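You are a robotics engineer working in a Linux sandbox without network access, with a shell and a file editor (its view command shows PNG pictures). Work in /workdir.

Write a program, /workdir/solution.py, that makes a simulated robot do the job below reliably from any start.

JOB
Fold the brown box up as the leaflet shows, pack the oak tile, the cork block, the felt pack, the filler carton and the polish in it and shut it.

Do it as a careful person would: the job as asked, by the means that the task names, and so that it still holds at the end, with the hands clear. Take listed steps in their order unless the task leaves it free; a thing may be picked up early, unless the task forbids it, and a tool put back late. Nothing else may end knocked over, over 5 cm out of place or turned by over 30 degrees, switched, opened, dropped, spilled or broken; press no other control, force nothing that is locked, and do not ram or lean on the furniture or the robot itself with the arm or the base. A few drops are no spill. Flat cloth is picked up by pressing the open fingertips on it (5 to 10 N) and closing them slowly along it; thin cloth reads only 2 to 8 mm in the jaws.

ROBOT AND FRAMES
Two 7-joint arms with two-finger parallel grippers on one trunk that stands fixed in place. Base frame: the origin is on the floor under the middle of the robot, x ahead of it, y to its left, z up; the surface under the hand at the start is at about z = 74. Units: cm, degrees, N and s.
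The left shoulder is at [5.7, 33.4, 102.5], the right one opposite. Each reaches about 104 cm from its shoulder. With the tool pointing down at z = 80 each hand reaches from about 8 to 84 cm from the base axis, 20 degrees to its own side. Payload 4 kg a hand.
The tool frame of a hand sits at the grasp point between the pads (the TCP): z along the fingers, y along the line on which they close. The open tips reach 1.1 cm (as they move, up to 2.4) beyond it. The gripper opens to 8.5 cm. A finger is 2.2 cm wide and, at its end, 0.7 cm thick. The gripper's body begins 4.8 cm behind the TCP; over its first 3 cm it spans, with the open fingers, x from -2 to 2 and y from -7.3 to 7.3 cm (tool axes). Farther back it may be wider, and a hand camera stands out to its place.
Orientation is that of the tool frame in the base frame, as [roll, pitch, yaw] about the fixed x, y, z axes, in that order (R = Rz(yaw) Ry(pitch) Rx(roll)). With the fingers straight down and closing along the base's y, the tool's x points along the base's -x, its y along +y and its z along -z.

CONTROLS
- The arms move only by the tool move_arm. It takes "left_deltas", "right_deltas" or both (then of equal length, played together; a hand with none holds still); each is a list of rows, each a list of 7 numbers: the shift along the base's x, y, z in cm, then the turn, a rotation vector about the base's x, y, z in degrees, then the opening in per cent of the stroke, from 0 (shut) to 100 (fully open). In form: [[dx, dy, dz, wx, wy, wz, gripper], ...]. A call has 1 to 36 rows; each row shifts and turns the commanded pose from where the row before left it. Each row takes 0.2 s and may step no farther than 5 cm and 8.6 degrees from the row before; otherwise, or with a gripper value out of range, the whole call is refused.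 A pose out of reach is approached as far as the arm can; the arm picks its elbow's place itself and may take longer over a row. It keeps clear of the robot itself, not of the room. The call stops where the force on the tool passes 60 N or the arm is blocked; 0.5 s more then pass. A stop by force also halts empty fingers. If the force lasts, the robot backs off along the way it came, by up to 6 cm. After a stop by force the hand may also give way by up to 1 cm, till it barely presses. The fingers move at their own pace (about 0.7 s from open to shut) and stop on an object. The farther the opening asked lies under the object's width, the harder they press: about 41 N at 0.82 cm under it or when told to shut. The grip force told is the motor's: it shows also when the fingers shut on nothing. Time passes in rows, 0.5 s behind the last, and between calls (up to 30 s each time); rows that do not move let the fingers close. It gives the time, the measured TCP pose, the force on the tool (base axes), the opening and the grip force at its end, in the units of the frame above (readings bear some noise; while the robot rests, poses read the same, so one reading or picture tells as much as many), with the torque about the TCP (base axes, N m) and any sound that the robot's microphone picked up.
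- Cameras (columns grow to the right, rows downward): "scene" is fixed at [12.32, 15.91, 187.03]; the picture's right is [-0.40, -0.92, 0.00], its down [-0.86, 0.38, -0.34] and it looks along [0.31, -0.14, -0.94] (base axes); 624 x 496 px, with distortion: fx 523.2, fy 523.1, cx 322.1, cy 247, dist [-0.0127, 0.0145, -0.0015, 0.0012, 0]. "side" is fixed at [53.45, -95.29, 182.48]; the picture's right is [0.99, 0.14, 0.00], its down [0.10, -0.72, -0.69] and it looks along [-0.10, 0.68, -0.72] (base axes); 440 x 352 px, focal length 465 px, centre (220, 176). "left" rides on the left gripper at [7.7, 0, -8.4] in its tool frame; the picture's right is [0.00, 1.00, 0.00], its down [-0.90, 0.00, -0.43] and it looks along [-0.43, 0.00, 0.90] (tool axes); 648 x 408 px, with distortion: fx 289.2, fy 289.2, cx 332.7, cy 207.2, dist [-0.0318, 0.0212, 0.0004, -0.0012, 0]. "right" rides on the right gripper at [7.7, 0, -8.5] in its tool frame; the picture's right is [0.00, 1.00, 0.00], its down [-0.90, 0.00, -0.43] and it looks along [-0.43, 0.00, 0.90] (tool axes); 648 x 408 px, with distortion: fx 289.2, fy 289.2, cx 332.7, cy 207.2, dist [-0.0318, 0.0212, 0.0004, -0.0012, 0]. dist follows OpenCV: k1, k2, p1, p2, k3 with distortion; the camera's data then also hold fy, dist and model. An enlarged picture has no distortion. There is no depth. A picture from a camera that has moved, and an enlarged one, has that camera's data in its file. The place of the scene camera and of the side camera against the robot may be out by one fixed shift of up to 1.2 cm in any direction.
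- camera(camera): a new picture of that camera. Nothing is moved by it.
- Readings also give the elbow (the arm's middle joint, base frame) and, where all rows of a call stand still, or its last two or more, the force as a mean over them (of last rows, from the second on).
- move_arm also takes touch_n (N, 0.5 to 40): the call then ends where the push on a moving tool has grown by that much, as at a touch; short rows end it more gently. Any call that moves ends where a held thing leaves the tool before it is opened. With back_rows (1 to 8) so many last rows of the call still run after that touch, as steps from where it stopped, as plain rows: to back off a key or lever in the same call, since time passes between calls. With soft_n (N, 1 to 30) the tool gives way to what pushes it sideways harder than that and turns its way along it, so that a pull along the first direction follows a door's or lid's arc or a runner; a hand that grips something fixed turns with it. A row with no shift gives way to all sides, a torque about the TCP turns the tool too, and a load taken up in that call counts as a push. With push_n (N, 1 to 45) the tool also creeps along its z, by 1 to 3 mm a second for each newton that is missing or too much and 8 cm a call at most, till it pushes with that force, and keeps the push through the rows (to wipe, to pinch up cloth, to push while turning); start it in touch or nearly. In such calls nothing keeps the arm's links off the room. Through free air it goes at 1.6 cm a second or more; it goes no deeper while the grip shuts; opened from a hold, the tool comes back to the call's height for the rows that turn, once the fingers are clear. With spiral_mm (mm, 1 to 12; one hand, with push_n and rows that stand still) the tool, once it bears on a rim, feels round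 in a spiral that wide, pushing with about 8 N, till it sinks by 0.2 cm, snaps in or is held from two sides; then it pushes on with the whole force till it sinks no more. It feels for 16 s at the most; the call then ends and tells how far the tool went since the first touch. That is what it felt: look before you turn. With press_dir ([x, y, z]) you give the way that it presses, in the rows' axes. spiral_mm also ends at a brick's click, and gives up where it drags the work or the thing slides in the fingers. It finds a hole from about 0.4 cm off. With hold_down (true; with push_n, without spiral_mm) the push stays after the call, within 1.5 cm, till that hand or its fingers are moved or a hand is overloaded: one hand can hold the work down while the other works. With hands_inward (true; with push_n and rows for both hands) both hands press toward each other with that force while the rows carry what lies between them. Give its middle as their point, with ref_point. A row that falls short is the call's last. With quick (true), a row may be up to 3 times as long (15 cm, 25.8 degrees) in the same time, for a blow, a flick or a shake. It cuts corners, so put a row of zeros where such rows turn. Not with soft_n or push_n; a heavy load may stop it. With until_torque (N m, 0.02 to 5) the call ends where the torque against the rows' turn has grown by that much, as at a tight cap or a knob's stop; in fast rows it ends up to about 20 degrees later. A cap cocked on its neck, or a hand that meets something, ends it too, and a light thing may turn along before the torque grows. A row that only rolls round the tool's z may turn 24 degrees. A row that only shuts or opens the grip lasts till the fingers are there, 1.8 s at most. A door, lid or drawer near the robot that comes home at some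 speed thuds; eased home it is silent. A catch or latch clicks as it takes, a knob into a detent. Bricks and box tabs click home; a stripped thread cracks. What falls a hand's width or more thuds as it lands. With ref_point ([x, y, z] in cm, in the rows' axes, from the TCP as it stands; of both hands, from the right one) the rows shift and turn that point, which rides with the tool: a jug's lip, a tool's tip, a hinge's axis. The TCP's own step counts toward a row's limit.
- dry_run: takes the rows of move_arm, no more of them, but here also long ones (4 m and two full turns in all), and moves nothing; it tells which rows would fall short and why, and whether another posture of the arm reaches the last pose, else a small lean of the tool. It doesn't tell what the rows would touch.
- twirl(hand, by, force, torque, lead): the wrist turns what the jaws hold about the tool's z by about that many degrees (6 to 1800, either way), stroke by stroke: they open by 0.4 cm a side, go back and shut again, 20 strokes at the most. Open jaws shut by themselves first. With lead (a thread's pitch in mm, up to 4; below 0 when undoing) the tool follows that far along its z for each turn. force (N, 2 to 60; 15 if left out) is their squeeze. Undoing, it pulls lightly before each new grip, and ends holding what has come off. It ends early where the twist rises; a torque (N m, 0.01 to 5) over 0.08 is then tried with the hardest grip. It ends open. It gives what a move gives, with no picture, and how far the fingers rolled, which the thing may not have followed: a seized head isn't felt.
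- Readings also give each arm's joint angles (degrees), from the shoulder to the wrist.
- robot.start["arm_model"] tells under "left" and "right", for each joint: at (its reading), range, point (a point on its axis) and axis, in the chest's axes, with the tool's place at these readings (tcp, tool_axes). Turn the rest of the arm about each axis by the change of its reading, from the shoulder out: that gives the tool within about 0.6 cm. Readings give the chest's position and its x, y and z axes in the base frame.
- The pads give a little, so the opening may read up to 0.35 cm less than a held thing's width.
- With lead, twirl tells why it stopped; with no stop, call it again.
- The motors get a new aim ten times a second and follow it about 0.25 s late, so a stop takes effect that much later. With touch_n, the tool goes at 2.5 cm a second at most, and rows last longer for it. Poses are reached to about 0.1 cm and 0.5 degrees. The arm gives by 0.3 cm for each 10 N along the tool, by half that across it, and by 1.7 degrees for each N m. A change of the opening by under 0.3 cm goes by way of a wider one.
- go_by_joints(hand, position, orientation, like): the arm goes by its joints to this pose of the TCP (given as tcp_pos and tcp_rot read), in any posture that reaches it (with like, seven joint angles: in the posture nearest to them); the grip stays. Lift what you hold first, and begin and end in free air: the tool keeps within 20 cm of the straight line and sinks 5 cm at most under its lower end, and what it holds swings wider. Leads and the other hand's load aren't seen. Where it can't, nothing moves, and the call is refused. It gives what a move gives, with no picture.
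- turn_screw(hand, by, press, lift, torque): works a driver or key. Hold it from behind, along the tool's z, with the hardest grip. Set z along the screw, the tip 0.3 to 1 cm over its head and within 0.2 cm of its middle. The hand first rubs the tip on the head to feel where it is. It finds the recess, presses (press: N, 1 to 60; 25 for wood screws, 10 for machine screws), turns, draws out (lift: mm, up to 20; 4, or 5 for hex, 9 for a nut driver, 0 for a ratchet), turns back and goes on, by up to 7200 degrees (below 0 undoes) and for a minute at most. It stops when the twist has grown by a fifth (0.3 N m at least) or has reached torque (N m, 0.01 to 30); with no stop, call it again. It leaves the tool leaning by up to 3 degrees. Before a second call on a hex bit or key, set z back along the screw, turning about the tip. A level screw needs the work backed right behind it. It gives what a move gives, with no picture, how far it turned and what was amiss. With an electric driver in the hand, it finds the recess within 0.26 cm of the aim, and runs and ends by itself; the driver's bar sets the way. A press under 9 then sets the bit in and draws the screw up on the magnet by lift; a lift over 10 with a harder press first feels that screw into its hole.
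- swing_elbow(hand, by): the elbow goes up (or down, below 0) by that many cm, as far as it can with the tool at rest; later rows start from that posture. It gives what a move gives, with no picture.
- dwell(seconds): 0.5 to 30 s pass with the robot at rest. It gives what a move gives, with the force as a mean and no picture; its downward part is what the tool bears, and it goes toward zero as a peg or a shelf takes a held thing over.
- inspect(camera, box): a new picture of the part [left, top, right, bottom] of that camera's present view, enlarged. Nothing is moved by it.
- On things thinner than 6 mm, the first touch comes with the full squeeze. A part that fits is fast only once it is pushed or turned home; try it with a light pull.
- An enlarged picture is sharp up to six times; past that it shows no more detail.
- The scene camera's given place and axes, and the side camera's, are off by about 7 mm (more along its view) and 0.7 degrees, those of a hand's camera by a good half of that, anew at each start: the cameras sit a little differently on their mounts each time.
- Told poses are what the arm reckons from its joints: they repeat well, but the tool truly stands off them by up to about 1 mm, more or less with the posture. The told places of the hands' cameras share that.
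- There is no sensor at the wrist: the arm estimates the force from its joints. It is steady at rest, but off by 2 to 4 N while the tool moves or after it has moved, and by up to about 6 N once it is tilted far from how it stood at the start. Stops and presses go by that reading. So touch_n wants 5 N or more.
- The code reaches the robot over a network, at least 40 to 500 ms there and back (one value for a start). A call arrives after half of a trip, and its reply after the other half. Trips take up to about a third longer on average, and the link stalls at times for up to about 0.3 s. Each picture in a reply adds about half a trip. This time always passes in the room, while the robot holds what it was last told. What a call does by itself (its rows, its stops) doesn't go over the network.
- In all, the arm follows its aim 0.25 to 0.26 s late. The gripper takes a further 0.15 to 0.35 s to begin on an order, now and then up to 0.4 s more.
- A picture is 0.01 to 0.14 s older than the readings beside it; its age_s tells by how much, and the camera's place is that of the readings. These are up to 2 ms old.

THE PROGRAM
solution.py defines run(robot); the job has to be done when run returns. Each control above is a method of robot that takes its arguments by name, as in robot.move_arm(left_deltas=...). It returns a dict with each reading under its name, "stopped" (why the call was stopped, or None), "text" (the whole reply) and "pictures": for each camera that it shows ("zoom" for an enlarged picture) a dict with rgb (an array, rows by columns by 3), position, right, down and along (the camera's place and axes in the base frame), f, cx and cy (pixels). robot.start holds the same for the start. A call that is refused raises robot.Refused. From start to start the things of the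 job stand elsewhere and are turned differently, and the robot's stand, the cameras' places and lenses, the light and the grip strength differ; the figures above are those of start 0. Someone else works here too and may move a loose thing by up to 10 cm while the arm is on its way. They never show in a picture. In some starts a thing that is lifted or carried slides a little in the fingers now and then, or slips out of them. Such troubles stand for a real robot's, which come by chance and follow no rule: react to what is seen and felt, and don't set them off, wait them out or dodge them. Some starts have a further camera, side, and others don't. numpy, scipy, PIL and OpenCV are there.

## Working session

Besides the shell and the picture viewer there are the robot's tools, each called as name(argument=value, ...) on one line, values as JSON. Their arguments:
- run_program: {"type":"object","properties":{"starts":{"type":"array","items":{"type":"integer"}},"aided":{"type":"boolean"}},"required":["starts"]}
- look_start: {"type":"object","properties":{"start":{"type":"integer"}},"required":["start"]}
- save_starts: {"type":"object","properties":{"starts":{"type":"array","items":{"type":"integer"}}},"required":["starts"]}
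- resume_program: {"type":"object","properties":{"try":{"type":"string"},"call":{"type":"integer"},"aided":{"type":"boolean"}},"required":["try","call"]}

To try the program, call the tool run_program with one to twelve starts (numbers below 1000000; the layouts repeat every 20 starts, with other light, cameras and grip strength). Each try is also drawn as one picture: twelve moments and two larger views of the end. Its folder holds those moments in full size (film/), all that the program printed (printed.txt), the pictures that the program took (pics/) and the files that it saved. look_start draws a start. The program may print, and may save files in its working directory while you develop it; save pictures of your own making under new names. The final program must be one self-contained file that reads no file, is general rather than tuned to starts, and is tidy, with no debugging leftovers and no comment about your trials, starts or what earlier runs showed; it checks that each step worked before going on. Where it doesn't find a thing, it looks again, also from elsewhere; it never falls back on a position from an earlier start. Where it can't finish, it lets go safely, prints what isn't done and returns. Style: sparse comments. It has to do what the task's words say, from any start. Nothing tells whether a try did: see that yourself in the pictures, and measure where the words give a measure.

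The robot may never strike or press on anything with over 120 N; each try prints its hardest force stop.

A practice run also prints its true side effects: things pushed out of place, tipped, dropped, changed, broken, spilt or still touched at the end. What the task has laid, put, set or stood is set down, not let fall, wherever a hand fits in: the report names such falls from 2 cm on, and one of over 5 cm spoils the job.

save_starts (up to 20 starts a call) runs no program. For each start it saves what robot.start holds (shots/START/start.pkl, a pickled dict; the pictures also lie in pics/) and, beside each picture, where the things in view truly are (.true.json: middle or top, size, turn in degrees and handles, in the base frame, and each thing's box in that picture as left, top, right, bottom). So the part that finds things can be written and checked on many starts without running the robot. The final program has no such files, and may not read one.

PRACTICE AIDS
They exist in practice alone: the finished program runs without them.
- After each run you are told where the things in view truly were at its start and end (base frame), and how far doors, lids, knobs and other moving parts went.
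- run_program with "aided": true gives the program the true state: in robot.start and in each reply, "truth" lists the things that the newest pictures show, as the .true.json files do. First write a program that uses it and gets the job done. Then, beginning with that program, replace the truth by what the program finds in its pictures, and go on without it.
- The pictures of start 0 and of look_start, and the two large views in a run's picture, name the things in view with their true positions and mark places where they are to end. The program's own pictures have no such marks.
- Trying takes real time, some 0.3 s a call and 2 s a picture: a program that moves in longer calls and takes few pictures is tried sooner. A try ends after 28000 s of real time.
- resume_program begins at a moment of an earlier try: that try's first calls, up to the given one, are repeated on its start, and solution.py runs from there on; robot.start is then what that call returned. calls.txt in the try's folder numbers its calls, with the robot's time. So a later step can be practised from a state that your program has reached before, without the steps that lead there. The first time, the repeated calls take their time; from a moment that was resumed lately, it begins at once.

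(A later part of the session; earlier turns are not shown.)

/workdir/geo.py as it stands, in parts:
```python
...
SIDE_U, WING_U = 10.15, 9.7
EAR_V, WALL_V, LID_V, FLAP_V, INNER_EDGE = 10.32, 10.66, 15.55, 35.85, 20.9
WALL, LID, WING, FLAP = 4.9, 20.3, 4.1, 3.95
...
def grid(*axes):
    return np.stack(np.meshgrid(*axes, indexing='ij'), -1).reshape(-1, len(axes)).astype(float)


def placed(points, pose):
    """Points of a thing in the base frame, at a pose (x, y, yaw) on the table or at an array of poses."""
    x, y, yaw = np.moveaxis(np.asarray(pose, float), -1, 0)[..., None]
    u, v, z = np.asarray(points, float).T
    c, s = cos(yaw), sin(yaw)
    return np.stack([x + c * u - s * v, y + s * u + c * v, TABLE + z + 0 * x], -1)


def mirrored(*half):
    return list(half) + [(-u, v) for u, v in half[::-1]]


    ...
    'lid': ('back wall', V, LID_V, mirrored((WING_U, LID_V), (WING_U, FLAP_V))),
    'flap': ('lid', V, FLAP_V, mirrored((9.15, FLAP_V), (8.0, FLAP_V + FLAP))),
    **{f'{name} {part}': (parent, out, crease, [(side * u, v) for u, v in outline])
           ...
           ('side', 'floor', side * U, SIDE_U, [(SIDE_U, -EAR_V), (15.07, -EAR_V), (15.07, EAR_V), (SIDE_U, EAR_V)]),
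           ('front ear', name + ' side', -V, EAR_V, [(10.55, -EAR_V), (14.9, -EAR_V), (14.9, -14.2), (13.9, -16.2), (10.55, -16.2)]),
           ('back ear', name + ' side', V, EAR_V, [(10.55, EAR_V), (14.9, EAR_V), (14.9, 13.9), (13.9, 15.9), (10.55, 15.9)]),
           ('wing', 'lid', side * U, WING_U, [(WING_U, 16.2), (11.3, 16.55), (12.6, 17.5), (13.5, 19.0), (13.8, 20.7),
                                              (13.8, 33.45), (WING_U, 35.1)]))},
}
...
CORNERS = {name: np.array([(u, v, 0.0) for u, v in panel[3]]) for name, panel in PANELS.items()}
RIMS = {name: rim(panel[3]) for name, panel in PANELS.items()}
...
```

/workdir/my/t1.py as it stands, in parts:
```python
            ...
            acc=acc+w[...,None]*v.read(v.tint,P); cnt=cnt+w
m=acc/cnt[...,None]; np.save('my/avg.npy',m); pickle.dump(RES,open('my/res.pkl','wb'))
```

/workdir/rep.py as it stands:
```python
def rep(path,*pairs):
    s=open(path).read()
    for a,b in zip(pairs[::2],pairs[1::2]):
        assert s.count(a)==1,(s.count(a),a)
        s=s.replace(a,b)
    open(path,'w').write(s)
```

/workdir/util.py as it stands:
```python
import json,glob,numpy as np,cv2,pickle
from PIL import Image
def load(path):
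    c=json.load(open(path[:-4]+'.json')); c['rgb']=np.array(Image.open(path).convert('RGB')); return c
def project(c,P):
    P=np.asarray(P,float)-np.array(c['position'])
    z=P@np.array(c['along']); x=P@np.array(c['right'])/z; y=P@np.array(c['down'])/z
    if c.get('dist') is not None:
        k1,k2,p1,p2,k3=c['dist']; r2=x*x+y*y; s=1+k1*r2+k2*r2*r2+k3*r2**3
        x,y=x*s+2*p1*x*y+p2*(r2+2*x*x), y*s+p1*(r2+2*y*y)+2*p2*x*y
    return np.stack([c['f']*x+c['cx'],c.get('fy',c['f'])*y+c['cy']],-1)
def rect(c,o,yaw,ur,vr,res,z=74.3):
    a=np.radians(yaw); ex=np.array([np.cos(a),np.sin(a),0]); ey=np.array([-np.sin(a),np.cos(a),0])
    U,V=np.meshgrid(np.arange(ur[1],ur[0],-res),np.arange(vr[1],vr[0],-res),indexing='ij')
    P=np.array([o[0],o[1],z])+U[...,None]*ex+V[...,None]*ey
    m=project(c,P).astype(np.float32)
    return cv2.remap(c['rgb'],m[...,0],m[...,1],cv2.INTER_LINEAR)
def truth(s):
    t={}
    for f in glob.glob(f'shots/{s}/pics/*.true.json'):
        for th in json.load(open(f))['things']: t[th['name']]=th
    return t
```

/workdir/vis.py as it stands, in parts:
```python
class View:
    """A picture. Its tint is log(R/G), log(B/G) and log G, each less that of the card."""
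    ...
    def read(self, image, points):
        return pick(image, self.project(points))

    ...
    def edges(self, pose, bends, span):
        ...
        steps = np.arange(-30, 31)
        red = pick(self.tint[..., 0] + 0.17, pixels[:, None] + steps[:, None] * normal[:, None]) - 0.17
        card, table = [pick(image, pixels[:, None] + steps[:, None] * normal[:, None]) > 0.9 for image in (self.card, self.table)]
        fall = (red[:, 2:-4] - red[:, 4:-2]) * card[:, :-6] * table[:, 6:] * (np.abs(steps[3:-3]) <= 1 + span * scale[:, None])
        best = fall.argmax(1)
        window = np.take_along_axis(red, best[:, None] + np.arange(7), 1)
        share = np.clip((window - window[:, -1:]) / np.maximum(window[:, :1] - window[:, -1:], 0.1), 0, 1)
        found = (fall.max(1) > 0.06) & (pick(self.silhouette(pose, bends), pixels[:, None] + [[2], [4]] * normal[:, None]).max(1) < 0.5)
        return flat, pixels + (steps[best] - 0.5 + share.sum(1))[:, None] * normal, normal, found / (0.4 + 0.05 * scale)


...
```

```bash
cd /workdir && ls runs | tail -20; ls shots/0 shots/0/pics; python3 -c "
import json
t=json.load(open('shots/0/pics/000_scene.true.json'))
print(json.dumps(t)[:5000])
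"; nproc; free -g
```

```text
017_start6
018_start6
019_start6
020_start6
021_start6
022_start6
023_start6
024_start6
025_start6
026_start6
027_start6
028_start6
029_start6
030_start6
031_start6
032_start6
033_start6
034_start11
034_start19
034_start7
shots/0:
pics
start.pkl

shots/0/pics:
000_left.json
000_left.png
000_left.true.json
000_right.json
000_right.png
000_right.true.json
000_scene.json
000_scene.png
000_scene.true.json
000_side.json
000_side.png
000_side.true.json
{"time_s": 0.0, "things": [{"name": "brown box", "centre": [49.1, 3.0, 74.1], "size": [20.3, 21.3, 0.3], "yaw": -19.0, "tilt": 0, "foot_top_z": [74.0, 74.3], "box": [262, 207, 364, 301]}, {"name": "oak tile", "centre": [72.7, 48.7, 74.9], "size": [4.4, 7.5, 1.8], "yaw": 90.0, "tilt": 0, "foot_top_z": [74.0, 75.8], "box": [73, 223, 98, 260]}, {"name": "brown box inside", "top": [49.2, 3.2, 74.3], "size": [17.6, 17.6], "yaw": -19.0}, {"name": "cork block", "centre": [42.5, 42.2, 74.9], "size": [6.8, 4.2, 1.9], "yaw": 64.0, "tilt": 0, "foot_top_z": [74.0, 75.9], "box": [139, 340, 175, 362]}, {"name": "felt pack", "centre": [41.7, -38.6, 74.9], "size": [5.4, 5.4, 1.8], "yaw": -134.0, "tilt": 0, "foot_top_z": [74.0, 75.8], "box": [474, 193, 505, 224]}, {"name": "filler carton", "centre": [40.6, -24.7, 74.8], "size": [8.0, 3.0, 1.7], "yaw": -48.0, "tilt": 0, "foot_top_z": [74.0, 75.7], "box": [426, 217, 452, 254]}, {"name": "polish", "centre": [30.2, -24.5, 74.9], "size": [5.4, 5.4, 1.9], "yaw": 159.0, "tilt": 0, "foot_top_z": [74.0, 75.9], "box": [448, 264, 474, 289]}, {"name": "brown box lid", "centre": [57.4, 27.4, 74.1], "moves": "turns", "axis": [0.95, -0.32, 0.0], "pivot": [54.2, 17.7, 74.1], "now": 0.0, "shut_open": [90.0, 0.0], "box": [152, 219, 246, 311]}, {"name": "brown box left lid wing", "centre":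 [46.5, 31.4, 74.1], "handles": [[45.6, 32.9, 74.1]], "moves": "turns", "axis": [0.32, 0.95, 0.0], "pivot": [48.3, 30.5, 74.1], "now": 0.0, "shut_open": [90.0, 0.0], "box": [157, 301, 243, 327]}, {"name": "brown box lid flap", "centre": [61.4, 38.9, 74.1], "handles": [[61.8, 40.1, 74.1]], "moves": "turns", "axis": [0.95, -0.32, 0.0], "pivot": [60.7, 36.9, 74.1], "now": 0.0, "shut_open": [90.0, 0.0], "box": [134, 251, 153, 307]}, {"name": "brown box back wall", "centre": [53.4, 15.4, 74.1], "moves": "turns", "axis": [0.95, -0.32, 0.0], "pivot": [52.6, 13.1, 74.1], "now": -0.0, "shut_open": [90.0, 0.0], "box": [241, 215, 268, 303]}, {"name": "brown box right lid wing", "centre": [68.6, 23.9, 74.1], "handles": [[70.2, 24.5, 74.1]], "moves": "turns", "axis": [-0.32, -0.95, 0.0], "pivot": [66.6, 24.2, 74.1], "now": 0.0, "shut_open": [90.0, 0.0], "box": [162, 206, 238, 225]}, {"name": "brown box left back ear", "centre": [41.4, 19.4, 74.1], "handles": [[43.0, 21.1, 74.1]], "moves": "turns", "axis": [0.95, -0.32, 0.0], "pivot": [40.5, 16.9, 74.1], "now": 0.0, "shut_open": [90.0, 0.0], "box": [244, 302, 271, 323]}, {"name": "brown box inner wall", "centre": [43.1, -14.6, 74.1], "handles": [[42.6, -16.2, 74.1]], "moves": "turns", "axis": [-0.95, 0.32, 0.0], "pivot": [43.9, -12.4, 74.1], "now": 0.0, "shut_open": [90.0, 0.0], "box": [378, 205, 410, 288]}, {"name": "brown box right back ear", "centre": [65.3, 11.3, 74.1], "handles": [[65.5, 13.4, 74.1]], "moves": "turns", "axis": [0.95, -0.32, 0.0], "pivot": [64.5, 8.7, 74.1], "now": 0.0, "shut_open": [90.0, 0.0], "box": [239, 197, 264, 216]}, {"name": "brown box wall top", "centre": [44.0, -12.1, 74.1], "moves": "turns", "axis": [-0.95, 0.32, 0.0], "pivot": [44.1, -11.7, 74.1], "now": 0.0, "shut_open": [90.0, 0.0], "box": [375, 206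, 389, 288]}]}
2
               total        used        free      shared  buff/cache   available
Mem:               3           0           3           0           0           3
Swap:              0           0           0
```

View /workdir/start0/pics/000_scene.png

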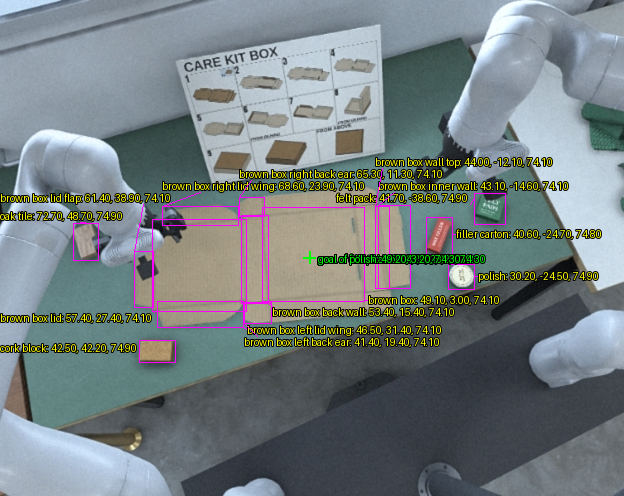

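```bash
cd /workdir && cat > my/t2.py <<'E'
import sys; sys.path.insert(0,'.')
exec(open('geo.py').read())
m=np.load('my/avg.npy'); r=np.nan_to_num(m[...,0],nan=-.35)
l=np.nan_to_num(m[...,2],nan=-.2)
im=np.dstack([np.clip((r+.4)/.45,0,1)*255,np.clip((l+.5)/.6,0,1)*255,np.clip((l+.5)/.6,0,1)*255]).astype(np.uint8).copy()
for n,c in CORNERS.items():
    p=np.stack([(c[:,1]+23)/.05,(c[:,0]+17)/.05],-1)
    cv2.polylines(im,[np.int32(p*8)],True,(255,0,0),1,shift=3)
cv2.imwrite('my/avg.png',im[...,::-1])
# measured offset of each outline edge
for n,(p,nn) in RIMS.items():
    s=np.arange(-.6,.61,.05); P=p[:,None]+s[:,None]*nn[:,None]
    val=cv2.remap(r.astype(np.float32),np.float32((P[...,1]+23)/.05),np.float32((P[...,0]+17)/.05),cv2.INTER_LINEAR)
    ok=(val[:,0]>-.06)&(val[:,-1]<-.28)
    off=-.625+.05*np.clip((val-val[:,-1:])/(val[:,:1]-val[:,-1:]+1e-9),0,1).sum(1)
    print(n,' '.join(f'({a[0]:.1f},{a[1]:.1f}){o:+.2f}' for a,o in list(zip(p[ok],off[ok]))[::2]))
E
python3 my/t2.py
```

```text
floor 
front wall 
wall top 
inner wall (9.9,-16.6)+0.04 (9.8,-18.2)+0.07 (9.7,-19.7)+0.09 (9.2,-20.9)+0.06 (7.7,-20.9)+0.08 (6.0,-21.2)+0.06 (4.6,-21.2)+0.06 (2.8,-20.9)+0.07 (1.2,-20.9)+0.06 (-0.4,-20.9)+0.06 (-2.0,-20.9)+0.05 (-3.6,-20.9)+0.07 (-5.3,-21.2)+0.04 (-6.7,-21.2)+0.04 (-8.4,-20.9)+0.04 (-9.6,-20.5)+0.04 (-9.7,-19.0)+0.03 (-9.8,-17.4)+0.03
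back wall 
lid (9.7,35.4)+0.12 (-9.7,35.4)+0.12
flap (9.0,36.2)+0.12 (8.6,37.8)+0.13 (8.1,39.4)+0.12 (6.8,39.8)+0.09 (5.2,39.8)+0.08 (3.6,39.8)+0.07 (2.0,39.8)+0.07 (0.4,39.8)+0.08 (-1.2,39.8)+0.07 (-2.8,39.8)+0.06 (-4.4,39.8)+0.08 (-6.0,39.8)+0.08 (-7.6,39.8)+0.07 (-8.3,38.6)+0.09 (-8.8,37.0)+0.09
near side (-15.1,-9.9)+0.01 (-15.1,-8.3)+0.01 (-15.1,-6.7)+0.02 (-15.1,-5.2)+0.02 (-15.1,-3.6)+0.04 (-15.1,-2.0)+0.00 (-15.1,-0.4)-0.00 (-15.1,1.2)+0.00 (-15.1,2.8)+0.01 (-15.1,4.4)+0.01 (-15.1,6.0)+0.02 (-15.1,7.5)+0.02 (-15.1,9.1)+0.01
near front ear (-14.9,-10.7)+0.01 (-14.9,-12.3)+0.03 (-14.9,-13.8)+0.02 (-14.4,-15.2)+0.05 (-13.5,-16.2)+0.14 (-11.8,-16.2)+0.14
near back ear (-14.9,10.8)-0.00 (-14.9,12.6)-0.01 (-14.7,14.2)-0.00 (-14.1,15.6)+0.00 (-12.6,15.9)+0.06
near wing (-11.6,16.8)-0.20 (-13.3,18.6)-0.33 (-13.7,20.3)-0.03 (-13.8,21.9)+0.02 (-13.8,23.5)+0.02 (-13.8,25.1)+0.01 (-13.8,26.7)+0.03 (-13.8,28.3)+0.05 (-13.8,29.9)+0.03 (-13.8,31.5)+0.03 (-13.8,33.1)+0.02 (-12.8,33.9)+0.06 (-11.4,34.4)+0.05 (-10.0,35.0)+0.08
far side (15.1,-9.9)+0.05 (15.1,-8.3)+0.08 (15.1,-6.7)+0.08 (15.1,-5.2)+0.07 (15.1,-3.6)+0.07 (15.1,-2.0)+0.07 (15.1,-0.4)+0.07 (15.1,1.2)+0.07 (15.1,2.8)+0.09 (15.1,4.4)+0.06 (15.1,6.0)+0.08 (15.1,7.5)+0.07 (15.1,9.1)+0.06
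far front ear (14.9,-10.7)+0.06 (14.9,-12.3)+0.05 (14.9,-13.8)+0.06 (14.4,-15.2)+0.09 (13.5,-16.2)+0.15 (11.8,-16.2)+0.16
far back ear (14.9,10.8)+0.04 (14.9,12.6)+0.06 (14.7,14.2)+0.07 (14.1,15.6)+0.06 (12.6,15.9)+0.09
far wing (11.6,16.8)-0.21 (13.6,19.4)-0.23 (13.8,21.1)+0.09 (13.8,22.7)+0.10 (13.8,24.3)+0.09 (13.8,25.9)+0.09 (13.8,27.5)+0.09 (13.8,29.1)+0.09 (13.8,30.7)+0.08 (13.8,32.3)+0.08 (13.5,33.6)+0.10 (12.1,34.1)+0.10 (10.7,34.7)+0.09
```

View /workdir/my/avg.png

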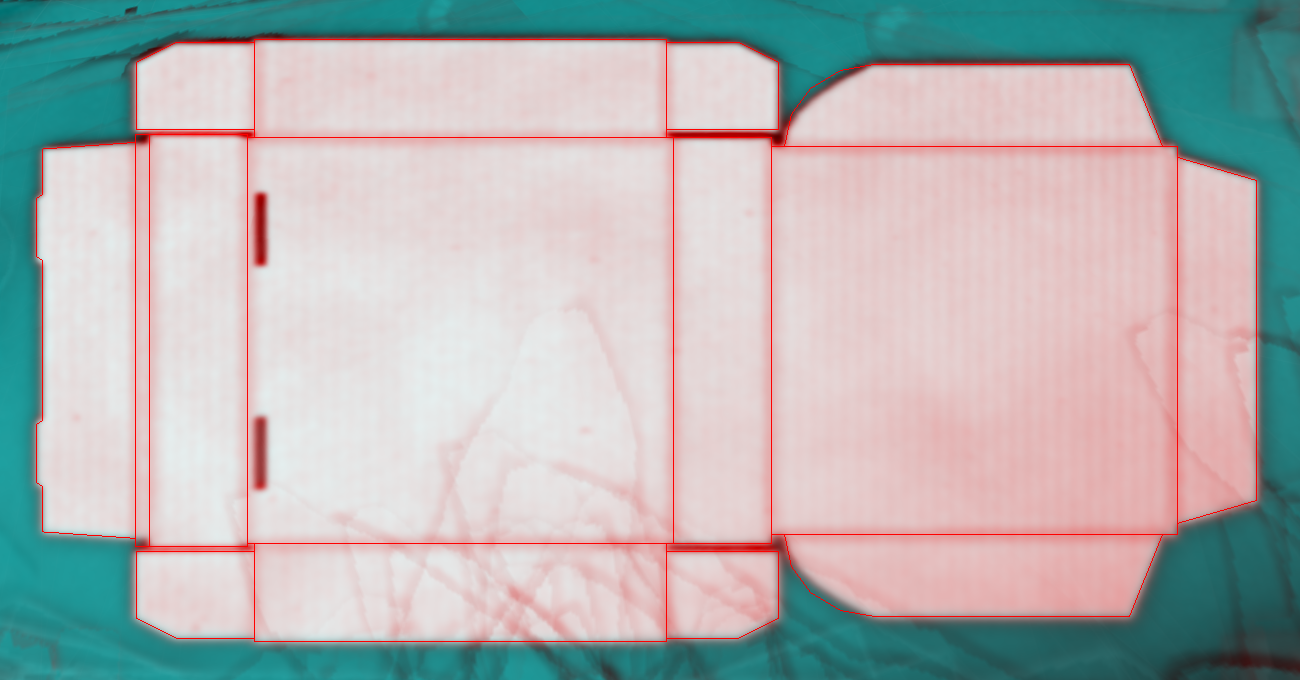

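```bash
cd /workdir && cat > my/t3.py <<'E'
import numpy as np
m=np.load('my/avg.npy'); r=np.nan_to_num(m[...,0],nan=-.35)
for u in (10.5,11,11.5,12,12.5,13,13.3,13.6):
    out=[]
    for s in (1,-1):
        row=r[int(round((s*u+17)/.05))]; v=np.arange(1300)*.05-23
        k=np.where((v>16.2)&(v<22)&(row<-.17))[0]; out.append(v[k[-1]]+.025 if len(k) else None)
    print(u,out)
E
python3 my/t3.py; python3 - <<'E'
import pickle
st=pickle.load(open('/workdir/shots/19/start.pkl','rb'))
print([k for k in st]); 
import pprint
for h in ('left','right'): print(h); pprint.pprint(st['arm_model'][h],width=200,compact=True)
print({k:v for k,v in st['pictures']['left'].items() if k!='rgb'})
for s in range(20):
    st=pickle.load(open(f'/workdir/shots/{s}/start.pkl','rb'))
    print(s,list(st['pictures']),st['left_tcp_pos'],st['left_joint angles'],st['right_tcp_pos'],st['right_joint angles'],st['chest position'])
E
```

```text
10.5 [None, None]
11 [np.float64(16.425000000000004), np.float64(16.525)]
11.5 [np.float64(16.875), np.float64(16.925000000000004)]
12 [np.float64(17.425000000000004), np.float64(17.475)]
12.5 [np.float64(18.125), np.float64(18.175000000000004)]
13 [np.float64(18.875), np.float64(18.925000000000004)]
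13.3 [np.float64(19.475), np.float64(19.525)]
13.6 [np.float64(20.025), np.float64(20.125)]
['stopped', 'text', 'time_s', 'left_tcp_pos', 'left_tcp_rot', 'left_wrist_force', 'left_torque', 'left_width', 'left_gripper_force', 'left_joint angles', 'left_elbow', 'right_tcp_pos', 'right_tcp_rot', 'right_wrist_force', 'right_torque', 'right_width', 'right_gripper_force', 'right_joint angles', 'right_elbow', 'chest position', 'chest axes', 'pictures', 'arm_model']
left
{'at': [11.18, 36.29, -28.06, 72.93, 16.8, 74.75, 141.08],
 'axis': [[0.0, 0.0, -1.0], [0.1939, 0.981, 0.0], [0.5806, -0.1148, 0.806], [0.5431, 0.7922, -0.2784], [0.7503, -0.6067, -0.2627], [0.6289, 0.7775, 0.0005], [0.0006, 0.0001, -1.0]],
 'point': [[6.0, 33.0, -12.84], [6.1, 33.53, 0.0], [18.44, 31.74, 16.96], [30.31, 28.82, 34.09], [45.6, 15.67, 28.79], [53.54, 9.23, 26.01], [53.54, 9.22, 9.27]],
 'range': [[-175.0, 175.0], [-126.0, 126.0], [-175.0, 175.0], [2.0, 145.0], [-175.0, 175.0], [-117.0, 117.0], [-175.0, 175.0]],
 'slides': [False, False, False, False, False, False, False],
 'tcp': [53.55, 9.22, -4.94],
 'tool_axes': [[-1.0, 0.0008, -0.0006], [0.0008, 1.0, 0.0001], [0.0006, 0.0001, -1.0]]}
right
{'at': [120.81, -35.28, 82.25, 92.47, 34.91, 92.34, 141.29],
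 'axis': [[0.0, 0.0, 1.0], [-0.8589, -0.5122, 0.0], [-0.2959, 0.4961, -0.8163], [-0.5301, 0.6256, 0.5724], [-0.7811, -0.6229, -0.0426], [-0.6235, 0.7818, 0.0008], [-0.0008, -0.0017, 1.0]],
 'point': [[6.0, -33.0, -12.84], [6.46, -32.72, 0.0], [13.23, -42.84, 17.17], [19.12, -52.87, 34.71], [35.06, -39.49, 35.96], [43.33, -32.88, 36.41], [43.33, -32.84, 19.67]],
 'range': [[-175.0, 175.0], [-126.0, 126.0], [-175.0, 175.0], [2.0, 145.0], [-175.0, 175.0], [-117.0, 117.0], [-175.0, 175.0]],
 'slides': [False, False, False, False, False, False, False],
 'tcp': [43.34, -32.81, 5.46],
 'tool_axes': [[-1.0, 0.0024, -0.0008], [0.0024, 1.0, 0.0017], [0.0008, 0.0017, -1.0]]}
{'position': array([ 45.82,   9.21, 106.02]), 'right': array([7.e-04, 1.e+00, 4.e-04]), 'down': array([ 9.021e-01, -9.000e-04,  4.314e-01]), 'along': array([ 4.314e-01,  1.000e-04, -9.021e-01]), 'f': 289.2, 'cx': 332.7, 'cy': 207.2, 'fy': 289.2, 'dist': array([-0.0318,  0.0212,  0.0004, -0.0012,  0.    ]), 'model': 'radial', 'age_s': 0.035}
0 ['scene', 'right', 'left', 'side'] [54.29, 31.43, 99.03] [-35.1, 45.5, -73.8, 81.3, 43.5, 84.7, 142.6] [41.47, -20.03, 107.45] [-30.3, 22.1, -71.4, 89.5, 21.1, 83.5, 137.7] [-0.0, 0.01, 102.46]
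1 ['scene', 'right', 'left', 'side'] [53.72, 8.53, 97.72] [11.7, 36.9, -28.7, 71.6, 17.3, 75.6, 140.2] [46.61, -43.93, 102.57] [22.7, 21.4, 53.7, 92.0, -17.7, 75.7, -146.4] [0.01, 0.01, 102.49]
2 ['scene', 'right', 'left', 'side'] [37.58, -1.05, 107.94] [33.7, 22.6, -21.1, 73.6, 8.1, 85.2, 126.2] [39.43, -45.63, 97.33] [7.0, 12.2, 33.8, 108.9, -7.7, 61.2, -150.0] [-0.0, -0.01, 102.48]
3 ['scene', 'right', 'left', 'side'] [44.24, 12.53, 106.83] [-0.8, 22.2, -43.0, 80.9, 15.0, 82.7, 138.0] [46.89, -27.51, 102.11] [-39.4, 38.8, -82.7, 91.2, 38.7, 84.5, 134.4] [0.01, 0.01, 102.47]
4 ['scene', 'right', 'left', 'side'] [53.5, 9.53, 99.31] [10.9, 35.3, -28.2, 71.2, 16.3, 77.3, 141.8] [53.37, -32.96, 97.9] [-35.0, 39.2, -62.3, 84.8, 35.0, 77.1, 150.2] [0.0, -0.01, 102.47]
5 ['scene', 'right', 'left', 'side'] [54.33, 1.93, 106.51] [25.3, 39.6, -18.5, 47.7, 11.7, 94.1, 141.1] [48.63, -46.13, 102.76] [18.9, 25.6, 55.2, 87.0, -21.2, 78.5, -142.1] [-0.0, -0.02, 102.47]
6 ['scene', 'right', 'left', 'side'] [50.68, 29.58, 106.18] [-31.6, 29.9, -60.3, 79.0, 25.7, 85.5, 152.9] [43.2, -15.74, 107.96] [-6.7, 18.5, -44.0, 83.5, 12.8, 83.1, 142.7] [-0.01, 0.01, 102.49]
7 ['scene', 'right', 'left', 'side'] [50.03, 21.31, 105.18] [-7.3, 23.9, -34.1, 79.4, 13.3, 80.6, 153.4] [52.79, -24.03, 97.89] [-20.6, 35.9, -53.7, 84.3, 29.4, 74.6, 144.2] [-0.01, -0.0, 102.47]
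8 ['scene', 'right', 'left', 'side'] [51.52, 17.37, 99.78] [-2.8, 30.0, -35.3, 81.4, 17.5, 74.2, 146.4] [54.53, -36.25, 99.8] [27.3, 32.4, 52.6, 82.6, -25.9, 77.6, -153.5] [-0.01, 0.02, 102.49]
9 ['scene', 'right', 'left', 'side'] [49.74, 21.82, 101.96] [-8.6, 24.6, -34.3, 84.7, 14.1, 74.9, 153.0] [53.56, -21.54, 97.78] [-16.3, 37.4, -52.8, 81.7, 29.9, 75.6, 141.9] [-0.01, -0.01, 102.49]
10 ['scene', 'right', 'left', 'side'] [51.54, 17.18, 102.78] [3.0, 27.1, -26.0, 77.4, 11.7, 78.1, 151.1] [48.1, -25.31, 103.38] [-33.7, 36.5, -77.3, 86.8, 35.9, 84.9, 136.1] [0.01, -0.01, 102.48]
11 ['scene', 'right', 'left', 'side'] [37.3, -4.65, 106.82] [52.0, 24.8, 3.1, 70.5, -1.3, 84.7, 130.9] [44.79, -58.15, 107.63] [-12.7, 22.1, 31.7, 75.9, -11.4, 85.2, -136.6] [0.01, -0.01, 102.49]
12 ['scene', 'right', 'left', 'side'] [55.6, 29.17, 97.91] [-30.6, 46.7, -71.3, 79.6, 44.1, 83.9, 140.8] [42.15, -18.48, 107.49] [-15.2, 16.4, -49.2, 87.8, 12.5, 81.4, 145.4] [0.01, -0.01, 102.5]
13 ['scene', 'right', 'left', 'side'] [37.36, 4.41, 103.96] [23.6, 18.6, -25.6, 87.3, 8.1, 75.9, 130.0] [48.7, -39.55, 101.3] [25.9, 23.0, 50.3, 91.5, -18.2, 74.1, -152.9] [-0.0, 0.0, 102.49]
14 ['scene', 'right', 'left', 'side'] [45.06, 8.95, 104.15] [14.2, 23.4, -26.3, 80.3, 10.3, 78.7, 139.3] [51.88, -28.83, 98.96] [-29.2, 34.6, -57.5, 86.2, 29.6, 75.6, 148.8] [-0.0, -0.01, 102.49]
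15 ['scene', 'right', 'left', 'side'] [53.48, 25.64, 100.79] [-25.5, 38.8, -63.5, 79.8, 34.5, 82.2, 142.7] [48.62, -24.3, 99.87] [-22.5, 28.1, -51.8, 90.2, 22.8, 72.9, 147.2] [0.0, 0.01, 102.49]
16 ['scene', 'right', 'left', 'side'] [42.18, 18.32, 107.33] [-2.1, 13.4, -30.8, 88.1, 6.9, 80.3, 150.8] [50.05, -21.22, 102.73] [-21.3, 33.3, -61.9, 82.3, 29.4, 81.6, 139.2] [-0.02, -0.01, 102.49]
17 ['scene', 'right', 'left', 'side'] [45.02, 9.33, 103.13] [11.8, 23.8, -28.9, 82.3, 11.2, 76.7, 138.5] [45.41, -29.91, 108.0] [-45.2, 32.0, -83.3, 85.6, 31.8, 90.2, 143.2] [0.01, 0.0, 102.48]
18 ['scene', 'right', 'left', 'side'] [50.69, 19.65, 100.98] [-12.6, 30.6, -47.7, 82.6, 22.8, 76.7, 143.6] [41.96, -18.76, 107.29] [-16.0, 16.1, -49.3, 88.6, 12.3, 80.9, 145.9] [0.02, -0.0, 102.48]
19 ['scene', 'right', 'left', 'side'] [53.54, 9.25, 97.54] [11.2, 36.3, -28.1, 72.9, 16.8, 74.7, 141.1] [43.34, -32.81, 107.95] [120.8, -35.3, 82.3, 92.5, 34.9, 92.3, 141.3] [0.01, -0.0, 102.48]
```

```bash
cd /workdir && python3 - <<'E'
from rep import rep
rep('geo.py',"(14.9, -14.2), (13.9, -16.2), (10.55, -16.2)","(14.9, -14.25), (13.9, -16.3), (10.55, -16.3)",
"""[(WING_U, 16.2), (11.3, 16.55), (12.6, 17.5), (13.5, 19.0), (13.8, 20.7),
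                                              (13.8, 33.45), (WING_U, 35.1)]""","""[(WING_U, 16.2), (10.7, 16.3), (12.0, 17.5), (13.0, 19.0), (13.8, 20.6),
                                              (13.8, 33.45), (WING_U, 35.1)]""",
"mirrored((9.15, FLAP_V), (8.0, FLAP_V + FLAP))","mirrored((9.2, FLAP_V), (8.05, FLAP_V + FLAP))")
rep('vis.py',"(steps[best] - 0.5 + share.sum(1))","(steps[best] - 0.8 + share.sum(1))")
E
python3 my/t1.py; cat > my/t4.py <<'E'
import sys,time; sys.path.insert(0,'.')
exec(open('geo.py').read()+open('vis.py').read())
from util import truth,pickle,Image
RES=pickle.load(open('my/res.pkl','rb'))
cols={'oak tile':(255,160,0),'cork block':(255,255,0),'felt pack':(0,255,0),'filler carton':(255,0,0),'polish':(255,255,255),'table':(0,160,255),'card':(255,0,255)}
im=np.zeros((800,1400,3),np.uint8); crops=[]
for s in range(20):
    st=pickle.load(open(f'shots/{s}/start.pkl','rb')); T=truth(s); pose,off=RES[s]
    for c,p in st['pictures'].items():
        if c=='side': continue
        v=View(c,p,off); row=0 if c=='scene' else 1
        for n,col in list(cols.items())[::-1]:
            if n in T:
                a,b,h=T[n]['size']; k=.3 if n=='polish' else .5
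                P=placed(grid(np.linspace(-1,1,12)*(a*k-.5),np.linspace(-1,1,12)*(b*k-.5),[h]),T[n]['centre'][:2]+[T[n]['yaw']])
            elif n=='card': P=placed(grid(np.linspace(-9,9,10),np.linspace(-20,35,20),[.3]),pose)
            elif n=='table': P=placed(grid([-16.5,16.5],np.linspace(-30,50,100),[0]),pose)
            else: continue
            t=v.read(v.tint,P); t=t[np.abs(t).sum(1)>0]
            for r,b,l in t:
                if l<-1.2: continue
                x=int(350+r*330)
                for X,y in ((x,int(200-b*500)),(x+700,int(130-l*220))):
                    if 0<=x<700 and 0<=y<400: im[y+400*row,X]=col
for k in np.arange(-1,1.01,.2):
    for X in (0,700): cv2.putText(im,f'{k:.1f}',(int(X+340+k*330),398),0,.35,(200,200,200))
for row in (0,400):
    for k in np.arange(-.3,.31,.1): cv2.putText(im,f'{k:.1f}',(0,int(row+203-k*500)),0,.35,(200,200,200))
    for k in np.arange(-1,.6,.25): cv2.putText(im,f'{k:.2f}',(700,int(row+133-k*220)),0,.35,(200,200,200))
Image.fromarray(im).save('my/sc.png')
E
python3 my/t4.py
```

```text
0 [ 0.4  -0.5   0.67] [-0.21 -0.27  0.07] [0.29 0.28 0.24] 665 [-0.09  0.22  0.38 -0.12 -0.25 -0.25] 0.5 0.8
1 [0.31 0.33 0.33] [ 0.11 -0.04  0.49] [0.28 0.27 0.24] 557 [ 0.21 -0.11  1.18 -0.08  0.2   0.21] 0.4 0.9
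2 [-0.48 -0.24  0.5 ] [-0.21 -0.08  0.06] [0.28 0.28 0.23] 712 [ 0.04  0.04  0.05 -0.37  0.14 -0.16] 0.4 0.9
3 [ 0.51 -0.13 -0.5 ] [ 0.49 -0.05 -0.3 ] [0.3  0.29 0.26] 496 [ 0.19 -0.08  0.03 -0.01  0.14  0.02] 0.3 0.8
4 [-0.47 -0.39 -0.67] [-0.2  -0.18 -0.21] [0.28 0.27 0.24] 590 [ 0.19 -0.22  0.1  -0.1   0.36  0.27] 0.4 0.8
5 [ 0.79  0.31 -0.17] [0.46 0.1  0.14] [0.29 0.28 0.24] 563 [-0.08  0.   -0.06 -0.02 -0.06  0.01] 0.4 0.9
6 [-0.11  0.29 -0.5 ] [ 0.09 -0.14 -0.28] [0.28 0.28 0.23] 725 [-0.09  0.05 -0.14 -0.34 -0.29  0.02] 0.4 0.9
7 [-1.03  1.12  0.67] [-0.09  0.07  0.77] [0.3  0.3  0.26] 449 [-0.09 -0.47  0.48  0.19 -0.03  0.18] 0.4 0.8
8 [-0.03 -0.8  -0.67] [ 0.05  0.06 -0.29] [0.3  0.29 0.25] 497 [-0.11  0.01  0.07  0.01 -0.07 -0.16] 0.4 0.9
9 [0.09 0.47 0.  ] [-0.1   0.23 -0.19] [0.29 0.28 0.25] 576 [ 0.09  0.11  0.61 -0.09  0.29  0.06] 0.4 0.8
10 [0.43 0.04 0.17] [0.4  0.11 0.1 ] [0.28 0.29 0.26] 558 [-0.16 -0.29  0.02  0.03 -0.18 -0.13] 0.3 0.9
11 [ 0.26  0.37 -1.17] [ 0.11  0.15 -0.46] [0.29 0.28 0.24] 684 [ 0.09 -0.27  1.15 -0.04 -0.05 -0.21] 0.3 0.9
12 [0.92 0.56 1.5 ] [ 0.36  0.26 -0.25] [0.28 0.28 0.24] 574 [-0.18 -0.2   0.69 -0.   -0.07 -0.33] 0.3 0.9
13 [-0.08 -0.22 -0.33] [-0.04 -0.35 -0.06] [0.28 0.28 0.24] 682 [ 0.1  -0.02  0.65 -0.46 -0.27 -0.25] 0.3 0.8
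14 [ 0.17  1.84 -0.17] [0.38 0.05 0.32] [0.29 0.28 0.24] 531 [ 0.27 -0.18 -0.13  0.07  0.34  0.07] 0.3 0.8
15 [-0.44 -0.33  0.  ] [-0.33  0.08 -0.15] [0.28 0.27 0.23] 537 [ 0.   -0.07  0.2  -0.44 -0.    0.07] 0.3 0.9
16 [-0.01  0.18  0.  ] [ 0.05  0.27 -0.22] [0.28 0.28 0.24] 745 [-0.07 -0.32 -0.32  0.13  0.07 -0.03] 0.3 0.8
17 [-0.21  0.31  1.  ] [0.21 0.31 0.83] [0.28 0.28 0.24] 706 [-0.24 -0.04  0.71 -0.3   0.14 -0.07] 0.3 0.8
18 [-1.86  1.04 -0.17] [0.18 0.04 0.33] [0.28 0.28 0.23] 671 [ 0.08  0.17 -1.13 -0.31 -0.51  0.18] 0.4 0.7
19 [ 0.38 -0.23  0.5 ] [-0.01 -0.08  0.36] [0.29 0.27 0.23] 536 [-0.27 -0.32  0.96  0.06  0.02  0.12] 0.3 0.8
```

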